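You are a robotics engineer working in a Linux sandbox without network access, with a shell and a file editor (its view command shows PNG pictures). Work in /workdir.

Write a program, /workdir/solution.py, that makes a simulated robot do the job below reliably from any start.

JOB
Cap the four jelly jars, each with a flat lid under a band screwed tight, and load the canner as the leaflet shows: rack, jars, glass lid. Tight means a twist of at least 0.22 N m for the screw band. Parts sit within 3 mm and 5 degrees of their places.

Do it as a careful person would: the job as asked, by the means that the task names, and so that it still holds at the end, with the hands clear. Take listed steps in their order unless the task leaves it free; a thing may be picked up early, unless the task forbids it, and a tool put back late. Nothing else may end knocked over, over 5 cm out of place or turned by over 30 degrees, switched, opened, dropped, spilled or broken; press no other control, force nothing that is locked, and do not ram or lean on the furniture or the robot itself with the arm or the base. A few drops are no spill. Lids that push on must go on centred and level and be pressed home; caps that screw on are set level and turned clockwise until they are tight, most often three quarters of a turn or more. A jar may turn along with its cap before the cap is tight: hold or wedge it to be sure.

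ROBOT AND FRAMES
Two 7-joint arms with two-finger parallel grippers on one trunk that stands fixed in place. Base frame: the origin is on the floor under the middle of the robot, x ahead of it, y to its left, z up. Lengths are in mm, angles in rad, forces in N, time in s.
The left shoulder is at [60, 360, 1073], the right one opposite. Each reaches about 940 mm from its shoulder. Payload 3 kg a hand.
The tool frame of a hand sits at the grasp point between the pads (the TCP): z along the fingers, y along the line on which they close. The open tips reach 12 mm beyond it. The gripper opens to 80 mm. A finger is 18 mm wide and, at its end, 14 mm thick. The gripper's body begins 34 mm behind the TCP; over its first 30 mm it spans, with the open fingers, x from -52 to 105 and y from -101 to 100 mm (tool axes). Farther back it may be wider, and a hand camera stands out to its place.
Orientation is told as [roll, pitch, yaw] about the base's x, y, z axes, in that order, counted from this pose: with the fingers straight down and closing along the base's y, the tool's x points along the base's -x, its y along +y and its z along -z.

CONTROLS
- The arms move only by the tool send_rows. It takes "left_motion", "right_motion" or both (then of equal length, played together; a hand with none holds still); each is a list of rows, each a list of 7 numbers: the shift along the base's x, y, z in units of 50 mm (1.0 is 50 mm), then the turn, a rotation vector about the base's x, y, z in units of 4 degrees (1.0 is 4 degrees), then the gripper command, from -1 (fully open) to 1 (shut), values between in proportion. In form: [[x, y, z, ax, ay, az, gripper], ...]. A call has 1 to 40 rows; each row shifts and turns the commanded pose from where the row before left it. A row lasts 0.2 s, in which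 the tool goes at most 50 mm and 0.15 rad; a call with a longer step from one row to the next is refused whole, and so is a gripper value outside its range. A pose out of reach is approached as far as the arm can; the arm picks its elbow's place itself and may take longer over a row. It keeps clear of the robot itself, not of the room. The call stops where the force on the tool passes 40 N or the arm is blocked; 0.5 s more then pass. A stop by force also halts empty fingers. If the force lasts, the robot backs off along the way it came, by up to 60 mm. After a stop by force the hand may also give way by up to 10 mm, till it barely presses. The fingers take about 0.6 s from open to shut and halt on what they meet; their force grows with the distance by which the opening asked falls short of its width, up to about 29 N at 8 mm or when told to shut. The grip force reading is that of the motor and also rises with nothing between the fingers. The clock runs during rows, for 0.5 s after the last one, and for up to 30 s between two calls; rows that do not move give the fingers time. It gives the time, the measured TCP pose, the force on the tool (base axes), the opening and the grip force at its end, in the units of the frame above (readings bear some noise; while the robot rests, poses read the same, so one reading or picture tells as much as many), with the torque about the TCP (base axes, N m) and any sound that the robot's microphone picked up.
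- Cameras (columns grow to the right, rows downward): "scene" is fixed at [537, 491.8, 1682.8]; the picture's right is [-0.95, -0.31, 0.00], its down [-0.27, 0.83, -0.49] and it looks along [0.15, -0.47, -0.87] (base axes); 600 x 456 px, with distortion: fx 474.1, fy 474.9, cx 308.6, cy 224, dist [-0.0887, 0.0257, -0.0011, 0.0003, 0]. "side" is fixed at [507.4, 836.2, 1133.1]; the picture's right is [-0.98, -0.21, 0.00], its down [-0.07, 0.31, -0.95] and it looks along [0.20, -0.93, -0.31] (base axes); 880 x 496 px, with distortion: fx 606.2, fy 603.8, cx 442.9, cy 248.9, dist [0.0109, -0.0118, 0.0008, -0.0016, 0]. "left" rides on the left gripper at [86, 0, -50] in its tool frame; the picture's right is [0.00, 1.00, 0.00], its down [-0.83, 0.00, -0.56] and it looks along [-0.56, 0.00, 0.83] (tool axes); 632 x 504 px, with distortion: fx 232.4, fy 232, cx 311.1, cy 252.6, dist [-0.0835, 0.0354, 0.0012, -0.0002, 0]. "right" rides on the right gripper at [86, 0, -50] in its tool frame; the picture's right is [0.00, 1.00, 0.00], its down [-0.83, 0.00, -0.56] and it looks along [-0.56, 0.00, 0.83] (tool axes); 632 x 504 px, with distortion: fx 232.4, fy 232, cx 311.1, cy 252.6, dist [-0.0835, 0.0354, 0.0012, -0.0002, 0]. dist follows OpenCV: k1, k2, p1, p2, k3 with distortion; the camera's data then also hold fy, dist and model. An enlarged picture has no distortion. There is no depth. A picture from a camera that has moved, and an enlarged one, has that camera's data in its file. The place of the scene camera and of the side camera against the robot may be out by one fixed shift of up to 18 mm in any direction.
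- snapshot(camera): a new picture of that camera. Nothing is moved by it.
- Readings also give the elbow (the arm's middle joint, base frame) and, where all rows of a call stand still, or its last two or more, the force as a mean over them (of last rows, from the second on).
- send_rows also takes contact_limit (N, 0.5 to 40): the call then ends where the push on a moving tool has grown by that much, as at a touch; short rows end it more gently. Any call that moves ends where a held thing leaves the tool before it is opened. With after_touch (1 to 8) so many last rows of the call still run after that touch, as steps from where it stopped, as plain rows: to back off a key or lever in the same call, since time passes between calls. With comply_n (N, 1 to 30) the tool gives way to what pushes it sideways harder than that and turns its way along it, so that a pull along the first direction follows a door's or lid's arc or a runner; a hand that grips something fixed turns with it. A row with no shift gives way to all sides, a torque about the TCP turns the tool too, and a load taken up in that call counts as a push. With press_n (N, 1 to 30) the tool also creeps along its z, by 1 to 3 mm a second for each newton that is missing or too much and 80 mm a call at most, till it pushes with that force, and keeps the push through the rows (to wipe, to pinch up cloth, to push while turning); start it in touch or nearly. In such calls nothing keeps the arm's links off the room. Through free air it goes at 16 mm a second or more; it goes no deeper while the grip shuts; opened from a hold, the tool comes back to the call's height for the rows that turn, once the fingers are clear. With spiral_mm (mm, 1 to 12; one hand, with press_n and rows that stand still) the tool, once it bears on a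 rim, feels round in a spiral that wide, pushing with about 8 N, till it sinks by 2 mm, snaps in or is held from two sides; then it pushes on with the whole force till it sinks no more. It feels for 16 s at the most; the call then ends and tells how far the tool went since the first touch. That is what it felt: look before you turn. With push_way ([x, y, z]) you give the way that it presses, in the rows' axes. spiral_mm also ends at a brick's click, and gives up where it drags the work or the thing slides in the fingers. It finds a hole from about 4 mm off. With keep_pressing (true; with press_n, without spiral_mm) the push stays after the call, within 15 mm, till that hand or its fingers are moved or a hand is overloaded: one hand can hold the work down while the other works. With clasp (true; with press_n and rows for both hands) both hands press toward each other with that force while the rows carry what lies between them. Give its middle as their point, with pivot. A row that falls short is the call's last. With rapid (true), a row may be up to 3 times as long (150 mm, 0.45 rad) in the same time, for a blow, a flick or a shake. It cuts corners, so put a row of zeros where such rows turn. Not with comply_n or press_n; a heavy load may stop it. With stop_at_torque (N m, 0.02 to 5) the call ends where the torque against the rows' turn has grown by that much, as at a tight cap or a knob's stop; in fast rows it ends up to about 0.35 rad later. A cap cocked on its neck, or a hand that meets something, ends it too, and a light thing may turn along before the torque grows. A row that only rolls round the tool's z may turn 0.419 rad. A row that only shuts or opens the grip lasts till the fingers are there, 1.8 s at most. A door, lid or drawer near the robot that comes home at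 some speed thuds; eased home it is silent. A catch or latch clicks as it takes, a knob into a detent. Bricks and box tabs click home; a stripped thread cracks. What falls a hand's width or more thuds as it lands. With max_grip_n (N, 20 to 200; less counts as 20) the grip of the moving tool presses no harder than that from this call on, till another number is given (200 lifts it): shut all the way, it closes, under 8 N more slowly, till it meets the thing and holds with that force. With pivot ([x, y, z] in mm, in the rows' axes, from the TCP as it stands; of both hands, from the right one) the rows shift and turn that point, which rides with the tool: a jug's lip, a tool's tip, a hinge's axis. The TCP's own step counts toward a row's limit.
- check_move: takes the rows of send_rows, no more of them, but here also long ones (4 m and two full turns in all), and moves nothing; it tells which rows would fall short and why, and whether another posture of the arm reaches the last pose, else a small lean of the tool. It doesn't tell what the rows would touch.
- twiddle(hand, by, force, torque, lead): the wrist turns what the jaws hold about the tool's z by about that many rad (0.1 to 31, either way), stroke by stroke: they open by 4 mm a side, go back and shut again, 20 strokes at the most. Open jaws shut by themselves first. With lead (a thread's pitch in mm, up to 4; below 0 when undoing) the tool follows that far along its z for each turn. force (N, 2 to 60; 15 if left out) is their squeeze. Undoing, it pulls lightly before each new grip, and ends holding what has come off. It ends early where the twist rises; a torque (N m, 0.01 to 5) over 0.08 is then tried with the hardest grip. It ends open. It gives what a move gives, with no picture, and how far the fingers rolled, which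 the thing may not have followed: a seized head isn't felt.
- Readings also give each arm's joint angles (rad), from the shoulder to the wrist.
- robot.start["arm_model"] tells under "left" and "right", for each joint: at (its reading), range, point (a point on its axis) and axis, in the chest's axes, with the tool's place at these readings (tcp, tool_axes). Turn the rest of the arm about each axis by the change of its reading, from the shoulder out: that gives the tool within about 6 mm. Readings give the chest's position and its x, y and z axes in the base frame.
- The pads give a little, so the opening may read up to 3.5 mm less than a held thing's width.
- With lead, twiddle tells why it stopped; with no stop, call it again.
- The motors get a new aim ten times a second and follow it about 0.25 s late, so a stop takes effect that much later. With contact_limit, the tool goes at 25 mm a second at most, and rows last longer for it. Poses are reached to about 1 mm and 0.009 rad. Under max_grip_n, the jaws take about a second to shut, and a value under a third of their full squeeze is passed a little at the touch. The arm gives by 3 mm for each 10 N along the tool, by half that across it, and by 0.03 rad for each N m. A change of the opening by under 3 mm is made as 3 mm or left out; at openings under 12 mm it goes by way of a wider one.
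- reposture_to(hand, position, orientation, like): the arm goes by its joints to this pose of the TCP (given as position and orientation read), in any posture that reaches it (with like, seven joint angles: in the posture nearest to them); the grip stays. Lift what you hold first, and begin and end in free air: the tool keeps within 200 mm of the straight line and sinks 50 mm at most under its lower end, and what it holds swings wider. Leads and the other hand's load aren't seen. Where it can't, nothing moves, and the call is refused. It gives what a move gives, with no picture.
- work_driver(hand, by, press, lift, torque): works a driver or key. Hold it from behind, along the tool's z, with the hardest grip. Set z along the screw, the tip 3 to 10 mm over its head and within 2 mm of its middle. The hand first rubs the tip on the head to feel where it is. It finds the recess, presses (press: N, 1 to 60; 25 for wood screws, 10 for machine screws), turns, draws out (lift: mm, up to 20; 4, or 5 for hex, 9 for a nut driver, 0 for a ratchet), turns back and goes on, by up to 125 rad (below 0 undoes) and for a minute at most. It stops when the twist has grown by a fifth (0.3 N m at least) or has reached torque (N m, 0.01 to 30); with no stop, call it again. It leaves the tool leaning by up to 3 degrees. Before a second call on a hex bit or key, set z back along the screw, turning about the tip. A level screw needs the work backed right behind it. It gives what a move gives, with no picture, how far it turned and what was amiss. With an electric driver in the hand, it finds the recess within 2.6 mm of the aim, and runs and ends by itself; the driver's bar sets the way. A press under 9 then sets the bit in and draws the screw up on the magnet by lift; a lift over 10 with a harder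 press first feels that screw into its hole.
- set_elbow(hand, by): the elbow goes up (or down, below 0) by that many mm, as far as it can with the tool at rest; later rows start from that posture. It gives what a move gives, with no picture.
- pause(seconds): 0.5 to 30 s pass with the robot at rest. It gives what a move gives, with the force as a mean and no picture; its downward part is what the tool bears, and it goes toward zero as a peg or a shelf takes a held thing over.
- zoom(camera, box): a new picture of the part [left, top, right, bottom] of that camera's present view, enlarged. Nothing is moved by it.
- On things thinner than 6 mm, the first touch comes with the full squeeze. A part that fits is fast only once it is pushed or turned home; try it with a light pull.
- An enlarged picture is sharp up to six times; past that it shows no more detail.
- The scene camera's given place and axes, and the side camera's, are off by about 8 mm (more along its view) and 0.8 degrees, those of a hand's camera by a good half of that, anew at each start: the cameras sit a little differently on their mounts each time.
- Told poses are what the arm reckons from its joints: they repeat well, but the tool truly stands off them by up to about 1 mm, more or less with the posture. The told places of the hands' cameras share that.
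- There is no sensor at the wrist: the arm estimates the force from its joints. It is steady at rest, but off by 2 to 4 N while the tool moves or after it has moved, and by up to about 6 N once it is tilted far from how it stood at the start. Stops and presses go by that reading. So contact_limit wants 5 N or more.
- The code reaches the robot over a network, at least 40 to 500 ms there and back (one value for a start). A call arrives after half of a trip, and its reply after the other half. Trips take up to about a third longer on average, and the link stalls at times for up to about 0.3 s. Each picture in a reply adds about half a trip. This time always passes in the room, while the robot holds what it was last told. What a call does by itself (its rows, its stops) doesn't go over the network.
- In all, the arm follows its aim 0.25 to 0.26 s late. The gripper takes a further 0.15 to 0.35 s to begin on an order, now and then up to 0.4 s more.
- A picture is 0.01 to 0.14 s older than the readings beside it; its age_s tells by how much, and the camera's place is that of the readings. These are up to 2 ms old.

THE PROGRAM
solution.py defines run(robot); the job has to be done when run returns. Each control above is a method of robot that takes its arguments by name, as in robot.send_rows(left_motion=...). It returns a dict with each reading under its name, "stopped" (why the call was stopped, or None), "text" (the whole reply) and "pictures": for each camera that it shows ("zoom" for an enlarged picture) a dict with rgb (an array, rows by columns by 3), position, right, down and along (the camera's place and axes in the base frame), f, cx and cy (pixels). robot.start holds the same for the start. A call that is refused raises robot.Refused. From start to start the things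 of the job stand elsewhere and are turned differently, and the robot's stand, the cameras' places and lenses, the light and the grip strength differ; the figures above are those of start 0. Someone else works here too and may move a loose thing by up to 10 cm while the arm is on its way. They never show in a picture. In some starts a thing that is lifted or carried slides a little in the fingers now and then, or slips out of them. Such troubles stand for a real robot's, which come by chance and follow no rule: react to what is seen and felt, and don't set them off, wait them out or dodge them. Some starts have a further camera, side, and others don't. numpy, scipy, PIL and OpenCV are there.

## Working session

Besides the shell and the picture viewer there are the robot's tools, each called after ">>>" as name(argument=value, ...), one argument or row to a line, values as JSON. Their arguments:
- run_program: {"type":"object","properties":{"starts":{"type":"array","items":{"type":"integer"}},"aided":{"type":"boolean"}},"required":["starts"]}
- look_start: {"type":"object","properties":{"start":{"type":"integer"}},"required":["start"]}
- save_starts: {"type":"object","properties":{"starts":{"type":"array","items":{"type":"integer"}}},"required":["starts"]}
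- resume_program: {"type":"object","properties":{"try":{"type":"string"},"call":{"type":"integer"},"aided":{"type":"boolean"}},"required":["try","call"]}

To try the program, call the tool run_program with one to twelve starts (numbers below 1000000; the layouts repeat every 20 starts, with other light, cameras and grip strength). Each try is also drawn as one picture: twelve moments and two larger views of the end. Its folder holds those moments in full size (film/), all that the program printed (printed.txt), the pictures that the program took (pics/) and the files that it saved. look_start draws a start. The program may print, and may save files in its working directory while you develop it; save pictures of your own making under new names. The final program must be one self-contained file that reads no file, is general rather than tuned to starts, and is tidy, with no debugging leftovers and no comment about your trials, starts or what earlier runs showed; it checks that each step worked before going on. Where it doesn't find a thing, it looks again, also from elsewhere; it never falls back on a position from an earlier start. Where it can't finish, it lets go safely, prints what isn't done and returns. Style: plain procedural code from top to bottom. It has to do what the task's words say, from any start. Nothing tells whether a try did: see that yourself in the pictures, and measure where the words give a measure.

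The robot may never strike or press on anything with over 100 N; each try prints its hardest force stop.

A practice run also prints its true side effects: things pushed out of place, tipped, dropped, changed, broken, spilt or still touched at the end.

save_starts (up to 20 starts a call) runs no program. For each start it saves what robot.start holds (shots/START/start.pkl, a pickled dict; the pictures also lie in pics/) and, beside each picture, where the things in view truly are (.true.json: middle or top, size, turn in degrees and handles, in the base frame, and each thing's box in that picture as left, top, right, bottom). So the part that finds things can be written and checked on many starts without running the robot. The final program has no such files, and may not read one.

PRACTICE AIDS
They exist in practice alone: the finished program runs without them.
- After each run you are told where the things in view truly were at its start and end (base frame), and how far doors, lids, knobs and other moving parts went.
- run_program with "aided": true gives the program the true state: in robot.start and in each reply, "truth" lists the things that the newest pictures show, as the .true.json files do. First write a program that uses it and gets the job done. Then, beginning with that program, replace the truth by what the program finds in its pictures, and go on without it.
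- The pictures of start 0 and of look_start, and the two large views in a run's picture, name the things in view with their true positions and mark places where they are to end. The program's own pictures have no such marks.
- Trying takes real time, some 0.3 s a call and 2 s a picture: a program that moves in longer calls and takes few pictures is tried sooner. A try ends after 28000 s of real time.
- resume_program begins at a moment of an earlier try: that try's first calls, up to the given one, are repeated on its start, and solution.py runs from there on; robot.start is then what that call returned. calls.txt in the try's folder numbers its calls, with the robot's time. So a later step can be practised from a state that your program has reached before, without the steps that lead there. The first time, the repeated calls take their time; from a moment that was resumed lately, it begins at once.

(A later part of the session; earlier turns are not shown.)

```bash
cd /workdir && sed -n 1,460p solution.py
```

```text
"""Caps four jelly jars, then loads the canner: rack, jars, glass lid.

Things are found by fitting their outlines to the pictures of the hand cameras.
A pose is [x, y, z, yaw, tilt about x, tilt about y] in the base frame, in mm and rad.
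A hand's posture is its place, its yaw, and its lean about the line on which the fingers close.
"""
import cv2
import numpy as np
from scipy.optimize import least_squares
from scipy.spatial.transform import Rotation

# ---------------------------------------------------------------- moving the arms

SHOULDER = {"left": np.array([60., 360., 1073.]), "right": np.array([60., -360., 1073.])}
WRIST_RANGE = {"left": (-3.45, 1.85), "right": (-1.85, 3.45)}
PARK = {"left": np.array([520., 400., 1020.]), "right": np.array([520., -350., 1020.])}
OTHER = {"left": "right", "right": "left"}
FINGERS_DOWN = np.diag([-1., 1., -1.])
UP = np.array([0., 0., 1.])
CAMERA_PLACE = np.array([86., 0., -50.])
CAMERA_AXES = np.array([[0, 1, 0], [-0.827, 0, -0.562], [-0.562, 0, 0.827]]).T
state = {}


class Setback(Exception):
    """A step did not work; the robot has to look again before it goes on."""


def call(control, **arguments):
    reply = getattr(state["robot"], control)(**arguments)
    state["readings"].update(reply)
    return reply


def reading(hand, name):
    return np.array(state["readings"][f"{hand}_{name}"], float)


def heading(yaw):
    return np.array([np.cos(yaw), np.sin(yaw), 0.])


def tool_axes(yaw, lean):
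    return Rotation.from_euler("xyz", [0, -lean, yaw]).as_matrix() @ FINGERS_DOWN


def bearing(hand, place):
    way = place[:2] - SHOULDER[hand][:2]
    return np.arctan2(way[1], way[0])


def tool(hand):
    axes = Rotation.from_euler("xyz", reading(hand, "orientation")).as_matrix() @ FINGERS_DOWN
    return reading(hand, "position"), axes


def posture(hand):
    """The place, yaw and lean that the hand is aimed at."""
    place, axes = state["aim"][hand]
    middle = bearing(hand, place) + np.mean(WRIST_RANGE[hand])
    yaw = middle + (np.arctan2(-axes[0, 1], axes[1, 1]) - middle + np.pi) % (2 * np.pi) - np.pi
    return place, yaw, np.arctan2(axes[:, 2] @ heading(yaw), -axes[2, 2])


def spare_reach(hand, place, yaw, lean):
    """How much farther the arm could stretch, in mm."""
    fingers = np.sin(lean) * heading(yaw) - np.cos(lean) * UP
    way = place - 207 * fingers - SHOULDER[hand]
    along = way @ fingers
    return 710 - np.hypot(np.linalg.norm(way - along * fingers) - 88, along)


def drawn_in(hand, place, yaw, lean):
    """The place, or the nearest one toward the shoulder that the arm reaches."""
    return place + min(0., spare_reach(hand, place, yaw, lean) + 4) * heading(bearing(hand, place))


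def correct_aim(hand, fully):
    """Draws the reckoned aim toward the measured pose; only partly where the gap is mere scatter."""
    (place, axes), (measured, measured_axes) = state["aim"][hand], tool(hand)
    spin = Rotation.from_matrix(measured_axes @ axes.T).as_rotvec()
    share = 1. if fully or np.linalg.norm(measured - place) > 2.5 or np.linalg.norm(spin) > 0.03 else 0.45
    state["aim"][hand] = place + share * (measured - place), Rotation.from_rotvec(share * spin).as_matrix() @ axes


def move(hand, place=None, yaw=None, lean=None, step=30., turn=0.13, pressing=False, **options):
    """Moves straight to a posture, bending inward where the line leaves the reach. False if it was stopped."""
    start, yaw0, lean0 = posture(hand)
    place = start if place is None else np.array(place, float)
    yaw, lean = yaw0 if yaw is None else yaw, lean0 if lean is None else lean
    count = int(np.ceil(max(1, np.linalg.norm(place - start) / step, np.hypot(yaw - yaw0, lean - lean0) / turn)))
    grip = 1 - state["opening"][hand] / 40
    (here, axes), rows = state["aim"][hand], []
    for share in np.arange(1, count + 1) / count:
        angles = yaw0 + share * (yaw - yaw0), lean0 + share * (lean - lean0)
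        there = drawn_in(hand, start + share * (place - start), *angles)
        spin = Rotation.from_matrix(tool_axes(*angles) @ axes.T).as_rotvec(degrees=True)
        rows.append([*((there - here) / 50).tolist(), *(spin / 4).tolist(), grip])
        here, axes = there, tool_axes(*angles)
    rows.append([0.] * 6 + [grip])
    for first in range(0, len(rows), 40):
        if call("send_rows", **{hand + "_motion": rows[first:first + 40]}, **options)["stopped"]:
            correct_aim(hand, True)
            return False
    state["aim"][hand] = here, axes
    if not pressing:
        correct_aim(hand, False)
    return True


def go(hand, place, yaw=None, lean=None, **options):
    """A move through free air that has to arrive."""
    for _ in range(3):
        if not move(hand, place, yaw, lean, **options):
            raise Setback(f"the {hand} arm was {state['readings']['stopped']}")
        if np.linalg.norm(place - reading(hand, "position")) < 3:
            return
    raise Setback(f"the {hand} arm fell short of its goal")


def set_opening(hand, opening, force=200):
    state["opening"][hand] = opening
    call("send_rows", **{hand + "_motion": [[0.] * 6 + [1 - opening / 40]]}, max_grip_n=force)


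# ---------------------------------------------------------------- fitting outlines to pictures

def circle(radius, z=0., middle=(0., 0.), count=60):
    """An outline: each row is a point and the level normal of the edge there."""
    turn = np.arange(count) * 2 * np.pi / count
    c, s = np.cos(turn), np.sin(turn)
    return np.c_[middle[0] + radius * c, middle[1] + radius * s, z + 0 * c, c, s]


def bar(start, end, z, count):
    way = np.subtract(end, start) / np.linalg.norm(np.subtract(end, start))
    return np.c_[np.linspace(start, end, count), np.tile([z, way[1], -way[0]], (count, 1))]


def frame_of(pose):
    return Rotation.from_euler("zxy", pose[3:6]).as_matrix()


def placed(outline, pose):
    axes = frame_of(pose)
    return pose[:3] + outline[:, :3] @ axes.T, outline[:, 3:] @ axes[:, :2].T


def pixels(picture, points):
    """Where points of the room show in the picture."""
    focal = np.array([picture["f"], picture.get("fy", picture["f"])])
    k1, k2, p1, p2, k3 = picture.get("dist", np.zeros(5))
    local = (points - picture["position"]) @ picture["axes"]
    depth = np.maximum(local[..., 2], 1.)
    x, y = local[..., 0] / depth, local[..., 1] / depth
    r2 = x * x + y * y
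    bend = 1 + r2 * (k1 + r2 * (k2 + r2 * k3))
    u = x * bend + 2 * p1 * x * y + p2 * (r2 + 2 * x * x)
    v = y * bend + 2 * p2 * x * y + p1 * (r2 + 2 * y * y)
    return np.clip(np.stack([u, v], -1) * focal + [picture["cx"], picture["cy"]], -1e4, 1e4)


def mounted(picture, mount):
    """The picture with its camera's place and axes corrected for how it sits on its mount."""
    axes = Rotation.from_matrix(picture["axes"]).as_matrix()
    return dict(picture, position=picture["position"] + axes @ mount[:3],
                axes=axes @ Rotation.from_rotvec(mount[3:] / 100).as_matrix())


def pixel_size(picture, place):
    return max((place[:3] - picture["position"]) @ picture["axes"][:, 2], 30.) / picture["f"]


def sample(picture, points, blur):
    """The log colours that the picture shows at these points of the room."""
    blur = round(blur, 1)
    if blur not in picture["shades"]:
        picture["shades"][blur] = np.log(cv2.GaussianBlur(picture["rgb"].astype(np.float32), (0, 0), blur) + 25)
    at = pixels(picture, points).astype(np.float32)
    return cv2.remap(picture["shades"][blur], at[..., 0], at[..., 1], cv2.INTER_LINEAR, borderValue=(np.nan,) * 3)


def edge_field(picture, middle, plane, size, cell):
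    """The edges that the picture shows on a plane, as complex numbers of twice their direction."""
    steps = np.arange(-size, size + 1) * cell
    grid = np.stack(np.meshgrid(steps, steps, indexing="ij"), -1)
    flat = sample(picture, middle + grid @ plane[:, :2].T, max(0.6, 0.6 * cell / pixel_size(picture, middle)))
    slope = np.nan_to_num(np.gradient(flat, axis=0)) + 1j * np.nan_to_num(np.gradient(flat, axis=1))
    return (slope ** 2).sum(-1) / ((abs(slope) ** 2).sum(-1) + 0.002)


def score_maps(picture, outline, middle, plane, span, cell, yaws):
    """How well the outline fits at each yaw and at each cell around the middle."""
    half = int(np.ceil(span / cell))
    size = half + int(np.hypot(outline[:, 0], outline[:, 1]).max() / cell) + 2
    maps = np.zeros((len(yaws), 2 * half + 1, 2 * half + 1))
    for z in np.unique(outline[:, 2]):
        field = edge_field(picture, middle + z * plane[:, 2], plane, size, cell)
        for total, yaw in zip(maps, yaws):
            points, normals = placed(outline[outline[:, 2] == z], np.array([0, 0, 0, yaw, 0, 0]))
            for (i, j), way in zip(np.rint(points[:, :2] / cell).astype(int) + size - half, normals @ [1, -1j, 0]):
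                total += (field[i:i + 2 * half + 1, j:j + 2 * half + 1] * way ** 2).real
    return maps / len(outline)


def matches(pictures, outline, guess, span, cell, rises=(0.,), turns=(0.,), count=1):
    """The best poses on a grid around the guess, with their scores."""
    yaws, plane = guess[3] + np.array(turns), frame_of(guess * [1, 1, 1, 0, 1, 1])
    maps = np.array([[score_maps(p, outline, guess[:3] + rise * plane[:, 2], plane, span, cell, yaws) for rise in rises]
                     for p in pictures])
    maps = np.sort(maps, 0)[-2:].mean(0)
    half, found = maps.shape[-1] // 2, []
    rows, columns = np.indices(maps.shape[2:])
    for _ in range(count):
        k, n, i, j = np.unravel_index(maps.argmax(), maps.shape)
        place = guess[:3] + plane @ [(i - half) * cell, (j - half) * cell, rises[k]]
        found.append((np.r_[place, yaws[n], guess[4:]], maps[k, n, i, j]))
        maps[..., np.hypot(rows - i, columns - j) * cell < 35] = -1
    return found


def edge_rays(picture, points, normals, window):
    """Sight lines to the nearest clear edge beside each point, and which of them were found."""
    steps = np.linspace(-window, window, 33)
    lines = sample(picture, points[:, None] + steps[:, None] * normals[:, None], 0.9)
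    slope = np.linalg.norm(np.gradient(lines, steps, axis=1), axis=2)
    seen = np.isfinite(slope).all(1)
    slope = np.nan_to_num(slope)
    peaks = (slope[:, 1:-1] >= slope[:, :-2]) & (slope[:, 1:-1] > slope[:, 2:])
    best = (peaks * slope[:, 1:-1] * np.exp(-(steps[1:-1] / window) ** 2)).argmax(1) + 1
    before, top, after = (slope[np.arange(len(best)), best + d] for d in (-1, 0, 1))
    shift = steps[best] + window / 16 * np.clip(0.5 * (after - before) / (2 * top - before - after + 1e-9), -0.5, 0.5)
    rays = points + shift[:, None] * normals - picture["position"]
    good = seen & peaks.any(1) & (top * pixel_size(picture, points.mean(0)) > 0.012)
    return rays / np.linalg.norm(rays, axis=1, keepdims=True), good


def edge_gaps(picture, outline, pose, rays):
    points, normals = placed(outline, pose)
    across = np.cross(rays, np.cross(frame_of(pose)[:, 2], normals))
    return ((points - picture["position"]) * across).sum(1) / np.linalg.norm(across, axis=1)


def refine(pictures, outline, pose, free, window):
    """Fits the free values of a pose to the edges; also gives the share of the outline that lies on one."""
    pose, free = pose.copy(), list(free)
    grain = max(pixel_size(p, pose) for p in pictures)
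    slack = np.array([20, 20, 20, 0.5, 0.3, 0.3])[free]
    for window in np.maximum(window * np.array([1, 0.7, 0.5, 0.4]), 2.5 * grain):
        edges = [edge_rays(p, *placed(outline, pose), window) for p in pictures]
        start = pose[free]

        def gaps(values):
            pose[free] = values
            return np.concatenate([edge_gaps(p, outline, pose, rays)[good] for p, (rays, good) in zip(pictures, edges)]
                                  + [(values - start) / slack])
        result = least_squares(gaps, start, loss="cauchy", f_scale=window / 5, x_scale=slack)
        pose[free] = result.x
    return pose, np.sum(abs(result.fun[:-len(free)]) < 0.15 + 0.6 * grain) / (len(outline) * len(pictures))


def sight_lines(picture, marks, radius, guess):
    """The direction, in the camera's axes, of each round mark of a flat pattern."""
    outline = np.vstack([circle(radius, 0, mark, 20) for mark in marks])
    pose, _ = matches([picture], outline, guess, 30, 1.2, np.arange(-20, 21, 2.5), np.arange(-2, 3) * 0.02)[0]
    pose, _ = refine([picture], outline, pose, range(6), 3.)
    lines = []
    for number, mark in enumerate(marks):
        middle = np.r_[pose[:3] + frame_of(pose)[:, :2] @ mark, 0, 0, 0]
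        middle, support = refine([picture], circle(radius, count=40), middle, [0, 1], 2.)
        if support > 0.6:
            lines.append((picture, number, (middle[:3] - picture["position"]) @ picture["axes"]))
    return lines


def solve_mount(lines, marks, guess):
    """The camera's shift and turn that make the sight lines to each mark meet, and how far they still miss."""
    def misses(values):
        spots = np.c_[values[7:].reshape(-1, 2), np.full(len(marks), values[6])]
        cameras = [mounted(picture, values[:6]) for picture, _, _ in lines]
        return np.array([np.cross((spots[number] - camera["position"]) @ camera["axes"], way / np.linalg.norm(way))
                         for camera, (_, number, way) in zip(cameras, lines)])
    start = np.r_[np.zeros(6), guess[2], (guess[:2] + marks @ frame_of(guess)[:2, :2].T).ravel()]
    weight = np.r_[[0.02] * 3, [0.1] * 3, 0.01, np.full(2 * len(marks), 0.001)]
    values = start
    for scale in (2., 0.2):
        values = least_squares(lambda v: np.r_[misses(v).ravel(), (v - start) * weight], values,
                               loss="soft_l1", f_scale=scale).x
    return values, np.linalg.norm(misses(values), axis=1)


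# ---------------------------------------------------------------- the things of the job

POCKETS = np.array([[40., 40.], [40., -40.], [-40., 40.], [-40., -40.]])
HOLES = np.array([radius * heading(k * np.pi / 2)[:2] for k in range(4) for radius in (45, 62, 79)])
BAND = np.r_[circle(20.3), circle(27.9)]
TRAY = np.vstack([bar((-145, y), (145, y), 0, 24) for y in (-127.5, -124.7, 124.7, 127.5)]
                 + [bar((x, -107), (x, 107), 0, 18) for x in (-165, -162.2, 162.2, 165)])
RACK = np.vstack([circle(93.6)] + [circle(3.9, 0, hole, 8) for hole in HOLES]
                 + [circle(30.2, 11, pocket, 14) for pocket in POCKETS])
HANDLES = np.vstack([bar((s * x, -16), (s * x, 16), -18, 8) for s in (-1, 1) for x in (128.5, 136.3)]
                    + [bar((s * 108, t * y), (s * 122, t * (y - 1)), -18, 4)
                       for s in (-1, 1) for t in (-1, 1) for y in (22.5, 30)])

# A thing's pose is the middle of its main outline. sides: edges that show only toward the camera.
# tints: (radius, z, colour). solids: upright tubes (x, inner radius, outer radius, top).
# level: the height of the pose on the table or tray; depth: how far the thing reaches below it.
# grip: the height of the TCP over the pose; width and opening: of the fingers on it and around it.
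KINDS = {
    "flat lid": dict(
        outline=circle(24.3), tints=[(21.5, 0, "gold")], solids=[(0, 0, 24.3, 0)],
        level=766, depth=3, grip=8.3, width=48.5, opening=58),
    "band": dict(
        outline=BAND, sides=circle(27.9, -14), tints=[(24, 0, "grey")], solids=[(0, 0, 28, 0)],
        level=768, depth=14, grip=2., width=55.7, opening=63),
    "open jar": dict(
        outline=np.r_[circle(21.3), circle(24.4), circle(21.3, -6.5, count=30)], sides=circle(25.5, -55.4),
        tints=[(9, -6.5, "red")], solids=[(0, 0, 28, 0)],
        level=814, depth=60, grip=1., width=49., opening=62),
    "lidded jar": dict(
        outline=circle(24.3), sides=circle(25.5, -56.9), tints=[(22.3, 0, "gold")], solids=[(0, 0, 28, 0)],
        level=815.5, depth=61.5, grip=1., width=49., opening=62),
    "capped jar": dict(
        outline=BAND, sides=np.r_[circle(27.9, -14), circle(25.5, -58)],
        tints=[(24, 0, "grey"), (12, -1, "gold")], solids=[(0, 0, 28, 0)],
        level=819, depth=62.6, grip=0., width=55.7, opening=63),
    "tray": dict(
        outline=TRAY, tints=[], solids=[(x, 0, 18, 2.5) for x in (-120, -40, 40, 120)],
        level=760.5, depth=10.5),
    "rack": dict(
        outline=RACK, tints=[], solids=[(0, 0, 94, 12), (0, 0, 9, 82)],
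        level=752, depth=2, grip=76., width=18., opening=44),
    "canner": dict(
        outline=np.r_[circle(101.7, count=80), circle(98.7, count=80), HANDLES],
        tints=[], solids=[(0, 98.7, 102, 0), (120, 0, 18, -13), (-120, 0, 18, -13)],
        level=850, depth=100),
    "glass lid": dict(
        outline=np.r_[circle(104.8, count=90), circle(93.7, count=50), circle(15.9, 30, count=30)],
        tints=[], solids=[(0, 0, 105, 10), (0, 0, 16, 34)],
        level=759, depth=9, grip=30., width=32., opening=60),
}
JARS = ("open jar", "lidded jar", "capped jar")
TRAY_GOODS = ("flat lid", "band") + JARS
ANGULAR = ("tray", "rack", "canner")


def things(*kinds):
    return [thing for thing in state["things"] if thing["kind"] in kinds]


def forget(thing):
    state["things"] = [other for other in state["things"] if other is not thing]


def is_held(thing):
    return any(thing is held for held in state["held"].values())


def size_of(kind):
    return np.hypot(*KINDS[kind]["outline"][:, :2].T).max()


def apart(one, other):
    return np.linalg.norm(one[:2] - other[:2])


def upright(place, yaw=0.):
    return np.r_[place[:3], yaw, 0., 0.]


def solids(skip=None):
    """What stands in the room, as upright tubes: x, y, inner radius, outer radius, top."""
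    found = [(*(thing["pose"][:2] + out * heading(thing["pose"][3])[:2]), inner, outer, thing["pose"][2] + top)
             for thing in state["things"] if thing is not skip and not is_held(thing)
             for out, inner, outer, top in KINDS[thing["kind"]]["solids"]]
    return np.array(found, float).reshape(-1, 5)


def ground(place):
    """The height of the tray's floor, or of the table beside the tray."""
    tray = things("tray")[0]["pose"]
    x, y, _ = abs((place[:3] - tray[:3]) @ frame_of(tray))
    return tray[2] - (6.5 if x < 165 and y < 127.5 else 10.5)


def seat(thing):
    """The pose in which the rack or the glass lid belongs."""
    canner = things("canner")[0]["pose"]
    if thing["kind"] == "glass lid":
        return upright(canner[:3] + 2 * UP)
    quarters = np.round((thing["pose"][3] - canner[3]) / (np.pi / 2))
    return upright(canner[:3] - 94 * UP, canner[3] + quarters * np.pi / 2)


def pockets():
    """The poses in which the capped jars belong, reckoned half from the rack and half from the canner."""
    rack = things("rack")[0]
    spots = np.c_[POCKETS, np.tile([KINDS["capped jar"]["depth"], 0, 0], (4, 1))]
    return [upright(spot) for spot in placed(spots, (rack["pose"] + seat(rack)) / 2)[0]]


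def in_canner(pose):
    return any(apart(pose, canner["pose"]) < 95 for canner in things("canner"))


def photograph(hand, place, radius):
    """An enlarged picture of what lies within the radius around the place."""
    here, axes = tool(hand)
    camera = dict(state["robot"].start["pictures"][hand], position=here + axes @ CAMERA_PLACE, axes=axes @ CAMERA_AXES)
    around = place[:3] + np.r_[circle(radius, -8), circle(radius, 8)][:, :3]
    corners = pixels(mounted(camera, state["mount"][hand]), around)
    size = np.array(camera["rgb"].shape[1::-1])
    low = np.clip(corners.min(0), 0, size - 100)
    box = np.r_[low, np.clip(corners.max(0), low + 100, size)].astype(int).tolist()
    picture = call("zoom", camera=hand, box=box)["pictures"]["zoom"]
    picture = dict(picture, position=np.array(picture["position"], float), shades={}, cast=state["cast"][hand],
                   axes=np.c_[picture["right"], picture["down"], picture["along"]])
    return mounted(picture, state["mount"][hand])


def hues(picture, points):
    """How red and how yellow the picture is at these points; not numbers if it does not show them."""
    colours = sample(picture, points[None], 0.8)[0]
    colours = colours[np.isfinite(colours).all(1)]
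    red, green, blue = np.median(colours, 0) if len(colours) else np.full(3, np.nan)
    return red - 2 * green + blue, green - blue


def tint(picture, points):
    """The colour at these points, judged against the cast that bare metal has in this camera's pictures."""
    redness, yellowness = hues(picture, points)
    if np.isnan(redness):
        return None
    return "red" if redness > 0.25 else "gold" if yellowness > picture["cast"] + 0.22 else "grey"


def tints_fit(pictures, kind, pose):
    """Whether the colours at this pose are those of the kind."""
    picture = min(pictures, key=lambda p: apart(p["position"], pose))
    return all(tint(picture, placed(circle(radius, z), pose)[0]) == wanted
               for radius, z, wanted in KINDS[kind]["tints"])


def open_to_view(picture, thing):
    """The part of a thing's outline that lies in the picture and is hidden by nothing else."""
    outline = KINDS[thing["kind"]]["outline"]
    points = placed(outline, thing["pose"])[0]
    at = pixels(picture, points)
    seen = ((at > 0) & (at < picture["rgb"].shape[1::-1])).all(1)
    rays = points[:, None] + np.linspace(0.03, 1, 100)[:, None] * (picture["position"] - points)[:, None]
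    for x, y, inner, outer, top in solids(thing):
        radius = np.hypot(rays[..., 0] - x, rays[..., 1] - y)
        seen &= ~((radius > inner - 1) & (radius < outer + 1) & (rays[..., 2] < top)).any(1)
    for hand, held in state["held"].items():
        if held is not None:
            way = rays - reading(hand, "position") - tool(hand)[1] @ held["offset"]
            inside = np.hypot(way[..., 0], way[..., 1]) < size_of(held["kind"]) + 1
            seen &= ~(inside & (way[..., 2] < 2) & (way[..., 2] > -KINDS[held["kind"]]["depth"] - 2)).any(1)
    return outline[seen]
```

```bash
cd /workdir && sed -n 460,900p solution.py
```

```text
def cell_for(kind):
    return 0.6 if kind in TRAY_GOODS else 1.2


def fit(picture, kind, outline, guess, span, rise, tilts=()):
    """The pose of a thing near the guess, and how well the picture bears it out, from 0 to 1."""
    if len(outline) < 20:
        return guess, 0.
    cell, rises = cell_for(kind), np.arange(-rise, rise + 0.1, 1.5)
    turns = np.arange(-4, 5) * 0.02 if kind in ANGULAR else (0.,)
    tries = [matches([picture], outline, np.r_[guess[:4], tilt], span, cell, rises, turns)[0]
             for tilt in [(0., 0.), *tilts]]
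    free = [0, 1, 2] + [3] * (kind in ANGULAR) + [4, 5] * bool(tilts)
    pose, _ = refine([picture], outline, max(tries, key=lambda entry: entry[1])[0], free, 2.5 * cell)
    return pose, matches([picture], outline, pose, cell, cell)[0][1]


# ---------------------------------------------------------------- choosing grips and viewpoints

YAWS = np.arange(-4.3, 4.3, 0.07)
LEANS = np.radians(np.arange(-20, 25, 2.))
AMPLE_ROOM = 4.


def hand_points(opening):
    """Points on the side of the hand that faces the work, in the tool frame."""
    fingers = [(x, side * (opening / 2 + out), z) for side in (-1, 1) for x in (-9.5, 0, 9.5)
               for out, z in ((0, 11.7), (5, 11.7), (10, 11.7), (14, 11.7), (18, 0), (22, -12), (26, -23), (26, -34))]
    body = [(x, y, z) for y in range(-100, 101, 4) for x, z in ((-18, -34), (18, -34), (-32, -56), (32, -56))]
    bump = [(x, y, -45) for x in range(-52, -29, 4) for y in (-20, 0, 20)]
    camera = [(x, y, -48) for x in range(69, 106, 4) for y in (-16, 0, 16)]
    return np.array(fingers + body + bump + camera, float)


def within_reach(hand, place, yaw, lean):
    low, high = WRIST_RANGE[hand]
    return low < yaw - bearing(hand, place) < high and spare_reach(hand, place, yaw, lean) > 0


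def clearances(place, lean, opening, skip):
    """For each yaw, the least gap between the hand and what stands around the place."""
    local = hand_points(opening) @ tool_axes(0., lean).T
    flat = (local @ [1, 1j, 0]) * np.exp(1j * YAWS)[:, None] + place @ [1, 1j, 0]
    z = place[2] + local[:, 2]
    tray = things("tray")[0]["pose"]
    spot = (flat - tray[:3] @ [1, 1j, 0]) * np.exp(-1j * tray[3])
    beside_rim = abs(np.maximum(abs(spot.real) - 163.5, abs(spot.imag) - 126)) - 1.6
    before_leaflet = np.maximum(tray[0] + 170 + 0.55 * (z - tray[2]) - flat.real, 1.)
    gaps = np.minimum(np.maximum(beside_rim, z - tray[2] - 2.5), before_leaflet)
    for x, y, inner, outer, top in solids(skip):
        distance = apart(np.array([x, y]), place)
        if distance < outer + 130 and top > z.min() - 10 and (distance > 10 or inner > 0):
            radius = abs(flat - x - 1j * y)
            gaps = np.minimum(gaps, np.maximum(np.maximum(inner - radius, radius - outer), z - top))
    return gaps.min(1)


def room(hand, place, lean, opening, skip):
    """The clearance for each yaw in which the arm reaches the place and can lift from it."""
    reachable = np.array([within_reach(hand, place, yaw, lean) and within_reach(hand, np.r_[place[:2], 945.], yaw, lean)
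                          for yaw in YAWS])
    if not reachable.any():
        return np.full(len(YAWS), -99.)
    return np.where(reachable, np.minimum(clearances(place, lean, opening, skip), AMPLE_ROOM), -99.)


def best_yaw(rooms, near):
    return YAWS[np.argmax(rooms - 0.25 * abs(YAWS - near))]


def plan(hand, thing, goal):
    """The grip that leaves most room both at the thing and at its goal, upright and deep if it can be."""
    kind = KINDS[thing["kind"]]
    best = dict(merit=-np.inf)
    higher = (0., 2.5, 5.) if thing["kind"] in JARS else (0.,)
    grips = [(10 * abs(lean) + 0.2 * extra, lean, kind["grip"] + extra) for lean in LEANS for extra in higher]
    for cost, lean, grip in sorted(grips):
        if AMPLE_ROOM - cost < best["merit"]:
            break
        putting = room(hand, goal[:3] + grip * UP, lean, kind["width"] + 5, thing)
        if putting.max() - cost > best["merit"]:
            taking = room(hand, thing["pose"][:3] + grip * UP, lean, kind["opening"], thing)
            if thing["kind"] in ANGULAR:
                taking = np.minimum(taking, np.interp(YAWS + goal[3] - thing["pose"][3], YAWS, putting))
            gap = min(taking.max(), putting.max())
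            if gap - cost > best["merit"]:
                best = dict(merit=gap - cost, gap=gap, grip=grip, lean=lean, yaw=best_yaw(taking, posture(hand)[1]))
    return best


def safe_height(hand):
    """The height of the TCP at which the hand and its load clear everything on the table."""
    held = state["held"][hand]
    hang = 12. if held is None else max(12., held["offset"][2] + KINDS[held["kind"]]["depth"])
    return solids()[:, 4].max(initial=KINDS["canner"]["level"]) + hang + 16


def travel(hand, place, yaw, lean):
    """Rises to a safe height and goes over the place."""
    (here, *angles), level = posture(hand), safe_height(hand)
    if here[2] < level - 3:
        go(hand, drawn_in(hand, np.r_[here[:2], level], *angles), step=20)
    go(hand, drawn_in(hand, np.r_[place[:2], max(place[2], level)], yaw, lean), yaw, lean)


def park(hand):
    if np.linalg.norm(posture(hand)[0] - PARK[hand]) > 5:
        travel(hand, PARK[hand], 0., 0. if state["held"][hand] is None else posture(hand)[2])


def view(hand, place, radius, back, height, yaw=None, lean=0.):
    """Photographs the place from that far back and that high, or from as near to that as the arm reaches."""
    _, yaw_now, lean_now = posture(hand)
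    yaw = yaw_now if yaw is None else yaw
    lean = lean if state["held"][hand] is None else lean_now
    level, beside = safe_height(hand), posture(OTHER[hand])[0]
    viewpoints = [(extra / 25 + abs(turn - yaw), extra, turn) for extra in range(0, 300, 10) for turn in YAWS]
    for _, extra, turn in sorted(viewpoints):
        spot = place[:3] - (back + extra) * heading(turn) + height * UP - tool_axes(turn, lean) @ CAMERA_PLACE
        spot[2] = max(spot[2], level)
        if within_reach(hand, spot, turn, lean) and apart(spot, beside) > 260:
            travel(hand, spot, turn, lean)
            return photograph(hand, place, radius)
    raise Setback("no viewpoint is within reach")


# ---------------------------------------------------------------- finding things

# Where to search first: the middle of a part of the table, and how far around it.
SEARCH_AREAS = {"tray": ((740., 230.), 130), "canner": ((730., -20.), 200),
                "rack": ((730., -230.), 260), "glass lid": ((780., -330.), 230)}
SEARCH_VIEWS = ((0., 140, 320), (1.3, 140, 300), (-1.3, 140, 300), (0.6, 200, 330), (-0.6, 60, 330))
CALIBRATION_VIEWS = ((1.7, 0., 20, 180), (1.0, 0.3, 130, 200), (0., 0., 120, 180), (-1.0, -0.2, 40, 260),
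                     (-1.8, 0.2, 150, 190), (-2.8, 0., 70, 190))


def search(hand, kind):
    """Finds the tray, canner, rack or glass lid: around where it last was, else all over its part of the table."""
    outline, level = KINDS[kind]["outline"], KINDS[kind]["level"]
    middle, span = SEARCH_AREAS[kind]
    areas = [(upright(np.r_[middle, level]), span)]
    for known in things(kind):
        areas.insert(0, (upright(np.r_[known["pose"][:2], level], known["pose"][3]), 130))
        if known.get("carried"):
            areas.insert(0, (seat(known), 30))
    turns = np.arange(-0.78, 0.79, 0.06) if kind in ANGULAR else (0.,)
    for yaw, back, height in SEARCH_VIEWS:
        fits = []
        for guess, span in areas:
            picture = view(hand, np.r_[guess[:2], 760.], span + size_of(kind), min(back, span), height, yaw)
            for rough, _ in matches([picture], outline, guess, span, 2.5, (-12, -6, 0, 6, 12), turns, count=3):
                fits.append(fit(picture, kind, outline, rough, 8, 8))
                if fits[-1][1] > 0.72:
                    return fits[-1][0]
        pose, score = max(fits, key=lambda entry: entry[1])
        if score > 0.55:
            return pose
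    raise Setback(f"the {kind} was not found")


def refresh(hand, kind):
    """Searches for the one thing of a kind, unless a hand holds it, and gives its record."""
    if not things(kind):
        state["things"].append(dict(kind=kind, pose=search(hand, kind)))
    elif not is_held(things(kind)[0]):
        things(kind)[0]["pose"] = search(hand, kind)
    return things(kind)[0]


def locate(hand, thing):
    """Measures a thing's pose from close by."""
    kind = thing["kind"]
    back, height = (12, 120) if kind in TRAY_GOODS else (35, 280) if kind == "rack" else (60, 210)
    for swing in (0., 1.):
        yaw = posture(hand)[1]
        yaw -= swing * np.sign(yaw - np.mean(WRIST_RANGE[hand]))
        picture = view(hand, thing["pose"], size_of(kind) + 22, back, height, yaw)
        pose, score = fit(picture, kind, open_to_view(picture, thing), thing["pose"], 14, 9)
        if score > 0.5 and tints_fit([picture], kind, pose):
            thing["pose"] = pose
            return pose
    raise Setback(f"the {kind} is not where it was")


def check_unmoved(hand, thing):
    """A last look, from where the hand is, before it goes down to a thing."""
    picture = photograph(hand, thing["pose"], size_of(thing["kind"]) + 12)
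    outline = open_to_view(picture, thing)
    cell = cell_for(thing["kind"])
    if len(outline) >= 30 and matches([picture], outline, thing["pose"], 2.4, cell, (-2, 0, 2))[0][1] < 0.47:
        raise Setback(f"the {thing['kind']} has moved")


def spot_goods(pictures, kinds, middle, span, rises=(-12, -8, -4, 0, 4)):
    """The lids, bands or jars that the pictures show around the middle."""
    seen = []
    for kind in kinds:
        guess = upright(np.r_[middle[:2], KINDS[kind]["level"]])
        for pose, score in matches(pictures, KINDS[kind]["outline"], guess, span, 1.7, rises, count=12):
            if score > 0.5 and tints_fit(pictures, kind, pose):
                seen.append((score, kind, pose))
    goods = []
    for _, kind, pose in sorted(seen, key=lambda entry: -entry[0]):
        if all(apart(pose, other["pose"]) > 35 for other in goods):
            goods.append(dict(kind=kind, pose=pose))
    return goods


def calibrate(hand, marks, radius, guess):
    """Works out the camera's mount and colour cast from views of round marks on metal; False if they disagree."""
    side = 1 if hand == "left" else -1
    reach = np.linalg.norm(marks, axis=1).max() + radius + 25
    metal = placed(np.vstack([circle(radius + 10, 0, mark, 20) for mark in marks]), guess)[0]
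    lines, casts = [], []
    for yaw, lean, back, height in CALIBRATION_VIEWS:
        picture = view(hand, guess, reach, back, height, side * yaw, lean)
        seen = sight_lines(picture, marks, radius, guess)
        if len(seen) < len(marks) / 2:
            return False
        lines += seen
        casts.append(hues(picture, metal)[1])
    values, misses = solve_mount(lines, marks, guess)
    if np.percentile(misses, 80) > 0.8:
        return False
    state["mount"][hand], state["cast"][hand] = values[:6], np.median(casts)
    return True


def calibrate_left():
    """Calibrates the left camera on the flat lids, and its height on the nearest of them."""
    middle, level = np.array(SEARCH_AREAS["tray"][0]), KINDS["flat lid"]["level"]
    for yaw in (-1.3, 1.3, 0., -0.6):
        picture = view("left", np.r_[middle, level], 300, 120, 290, yaw)
        lids = spot_goods([picture], ["flat lid"], middle, 270, (-12, -6, 0, 6, 12))[:4]
        if len(lids) >= 3:
            rays = np.array([lid["pose"][:3] for lid in lids]) - picture["position"]
            marks = (picture["position"] + rays * (level - picture["position"][2]) / rays[:, 2:])[:, :2]
            if calibrate("left", marks - marks.mean(0), 24.3, upright(np.r_[marks.mean(0), level])):
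                lid = dict(kind="flat lid", pose=upright(np.r_[min(marks, key=lambda mark: mark[0]), level]))
                state["mount"]["left"][:3] += np.clip(locate("left", lid)[2] - level, -3, 3) * CAMERA_AXES[2]
                return
    raise Setback("the left camera could not be calibrated")


def calibrate_right():
    """Calibrates the right camera on the holes of the rack."""
    for _ in range(3):
        if calibrate("right", HOLES, 3.9, search("right", "rack")):
            return
    raise Setback("the right camera could not be calibrated")


def is_confirmed(thing):
    try:
        locate("left", thing)
    except Setback:
        return False
    return True


def find_lost(jar):
    """Looks for a jar that has slipped out, at every height: it may stand on another thing or on the canner's rim."""
    middle = np.r_[jar["pose"][:2], KINDS["canner"]["level"]]
    others = [thing["pose"][:3] for thing in things(*TRAY_GOODS) if thing is not jar]
    for turn in (0., 0.5, -0.5):
        pictures = [view("left", middle, 220, 110, 230, yaw + turn) for yaw in (1.3, 0., -1.3)]
        for seen in spot_goods(pictures, ["capped jar"], middle, 170, np.arange(-8, 100, 4.)):
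            if all(np.linalg.norm(seen["pose"][:3] - other) > 30 for other in others):
                jar["pose"] = seen["pose"]
                if is_confirmed(jar):
                    return True
    return False


def adds_up(goods):
    """Whether these lids, bands and jars make four sets."""
    count = {kind: sum(thing["kind"] == kind for thing in goods) for kind in TRAY_GOODS}
    return (sum(count[kind] for kind in JARS) == 4 and count["flat lid"] == count["open jar"]
            and count["band"] == count["open jar"] + count["lidded jar"])


def take_stock():
    """Lists the lids, bands and jars anew; while they do not add up, it looks from other sides, then from close by."""
    tray, canner = refresh("left", "tray"), things("canner")[0]
    held = [thing for thing in things(*TRAY_GOODS) if is_held(thing)]
    for turn in (0., 0.5, -0.5):
        pictures = [view("left", tray["pose"], 300, 115, 280, yaw + turn) for yaw in (1.3, 0., -1.3)]
        goods = [new for new in spot_goods(pictures, TRAY_GOODS, tray["pose"], 270) if not in_canner(new["pose"])]
        if things("rack"):
            inside = [view("left", canner["pose"][:3] - 31 * UP, 110, 40, 200, yaw + turn) for yaw in (-1.3, 0.)]
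            goods += spot_goods(inside, ["capped jar"], canner["pose"], 75, (-4, 0, 4, 8, 12))
        if adds_up(goods + held):
            break
    outline = KINDS["tray"]["outline"]
    guess = upright(np.r_[tray["pose"][:2], KINDS["tray"]["level"]], tray["pose"][3])
    guess, _ = matches(pictures, outline, guess, 15, 1.2, turns=np.arange(-2, 3) * 0.015)[0]
    tray["pose"], _ = refine(pictures, outline, guess, (0, 1, 3), 2.)
    tight = [jar for jar in things("capped jar") if jar.get("tight")]
    state["things"] = [thing for thing in state["things"] if thing["kind"] not in TRAY_GOODS] + goods + held
    if not adds_up(goods + held):
        for thing in goods:
            if not is_confirmed(thing):
                forget(thing)
    all_tight = adds_up(things(*TRAY_GOODS)) and len(tight) >= len(things("capped jar"))
    for jar in things("capped jar"):
        jar.setdefault("tight", all_tight or any(apart(old["pose"], jar["pose"]) < 15 for old in tight))


# ---------------------------------------------------------------- picking up and putting down

def lower(hand, place, yaw, lean, beyond=0.):
    """Goes down slowly to the place, or that far beyond it; gives the height over it of a touch, or None."""
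    for gap, step in ((12., 5.), (4., 4.), (-beyond, 2.)):
        if posture(hand)[0][2] > place[2] + gap + 1:
            if not move(hand, place + gap * UP, yaw, lean, step=step, contact_limit=8):
                return reading(hand, "position")[2] - place[2]
    return None


def holds(hand, kind):
    return abs(reading(hand, "width") - KINDS[kind]["width"] + 1) < 3.5 and reading(hand, "gripper_force") > 8


def shut(hand, kind):
    if kind == "flat lid":
        set_opening(hand, KINDS[kind]["width"] - 9, 20)
    else:
        set_opening(hand, 0)
    if not holds(hand, kind):
        raise Setback(f"the {hand} hand missed the {kind}")


def let_go(hand, opening):
    set_opening(hand, opening)
    state["held"][hand] = None
    move(hand, posture(hand)[0] + 25 * UP, step=8)


def hover_over(hand, place, yaw, lean, height):
    """Goes over the place and down to that height, slowly, in case something unseen is in the way."""
    travel(hand, place, yaw, lean)
    if posture(hand)[0][2] > place[2] + height + 5:
        go(hand, place + height * UP, yaw, lean, step=10, contact_limit=10)


def take_hold(hand, thing, grip, yaw, lean):
    place = thing["pose"][:3] + grip * UP
    state["opening"][hand] = KINDS[thing["kind"]]["opening"]
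    hover_over(hand, place, yaw, lean, 40)
    check_unmoved(hand, thing)
    if (lower(hand, place, yaw, lean) or 0.) > 3:
        raise Setback(f"something is in the way of the {thing['kind']}")
    shut(hand, thing["kind"])


def note_grasp(hand, pose):
    """Notes how the thing at this pose sits in the hand, and the lean that holds it level."""
    (here, axes), (_, yaw, lean) = tool(hand), posture(hand)
    state["held"][hand].update(offset=(pose[:3] - here) @ axes * [1, 0, 1], twist=pose[3] - yaw,
                               lean=lean + frame_of(pose)[:, 2] @ heading(yaw))


def pick(hand, thing, goal):
    """Lifts a thing in a grip that also suits its goal."""
    if state["held"][hand] is thing:
        return
    put_back(hand)
    locate(hand, thing)
    way = plan(hand, thing, goal)
    if way["gap"] < 0:
        raise Setback(f"there is no room to grip the {thing['kind']}")
    take_hold(hand, thing, way["grip"], way["yaw"], way["lean"])
    state["held"][hand] = thing
    thing.update(setbacks=0, lost=False)
    note_grasp(hand, thing["pose"])
    if not move(hand, posture(hand)[0] + 15 * UP, step=5) or not holds(hand, thing["kind"]):
        raise Setback(f"the {thing['kind']} did not come along")


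def has_slid(hand):
    """Looks at the held thing; if it has slid or tilted in the fingers, notes how it sits now."""
    thing = state["held"][hand]
    name, kind = thing["kind"], KINDS[thing["kind"]]
    (here, axes), yaw = tool(hand), posture(hand)[1]
    guess = upright(here + axes @ thing["offset"], yaw + thing["twist"])
    picture = photograph(hand, guess, size_of(name) + (30 if name in JARS else 14))
    sides = kind.get("sides", kind["outline"][:0])
    outline = np.r_[kind["outline"], sides[placed(sides, guess)[1] @ heading(yaw) < -0.6]]
    tilts = [angle * heading(yaw + np.pi / 2)[:2] for angle in (-0.3, -0.2, -0.1, 0.1, 0.2, 0.3)]
    pose, score = fit(picture, name, outline, guess, 12, 9, tilts)
    unslid = matches([picture], outline, guess, 1.2, cell_for(name), (-1.5, 0, 1.5))[0][1]
    if not holds(hand, name) or max(score, unslid) < 0.4:
        raise Setback(f"the {name} is not in the {hand} hand as it should be")
    if score > unslid + 0.1:
        note_grasp(hand, pose)
    return score > unslid + 0.1


def room_at(hand, goal):
    thing = state["held"][hand]
    return room(hand, goal[:3] + thing["offset"][2] * UP, thing["lean"], KINDS[thing["kind"]]["width"] + 5, thing)


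def bring_down(hand, goal, base, hover=35.):
    """Lowers the held thing to the goal, on or in the base, until it bears; gives its height over the goal."""
    thing = state["held"][hand]
    name = thing["kind"]
    for look in range(4):
        rooms, lean = room_at(hand, goal), thing["lean"]
        if rooms.max() < -0.5:
            raise Setback(f"there is no room to set the {name} down")
        yaw = goal[3] - thing["twist"] if name in ANGULAR else best_yaw(rooms, posture(hand)[1])
        place = goal[:3] - tool_axes(yaw, lean) @ thing["offset"]
        hover_over(hand, place, yaw, lean, hover)
        if look == 3 or not has_slid(hand):
            break
    if base is not None:
        check_unmoved(hand, base)
    touch = lower(hand, place, yaw, lean, beyond=7)
    if touch is None or not holds(hand, name):
        raise Setback(f"the {name} did not come to rest at its place")
    return touch


def put(hand, goal, base=None, hover=35., leeway=4.):
    """Sets the held thing down at the goal and lets go, unless it bears too high there."""
    thing = state["held"][hand]
    name, kind = thing["kind"], KINDS[thing["kind"]]
    if bring_down(hand, goal, base, hover) > leeway:
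        raise Setback(f"the {name} met something above its place")
    thing["pose"] = goal.copy()
    let_go(hand, kind["width"] + 5 if name == "capped jar" else kind["opening"])


def is_free(spot, thing):
    return all(apart(spot, other["pose"]) > 74 for other in things(*TRAY_GOODS) if other is not thing)


def free_spots(thing):
```

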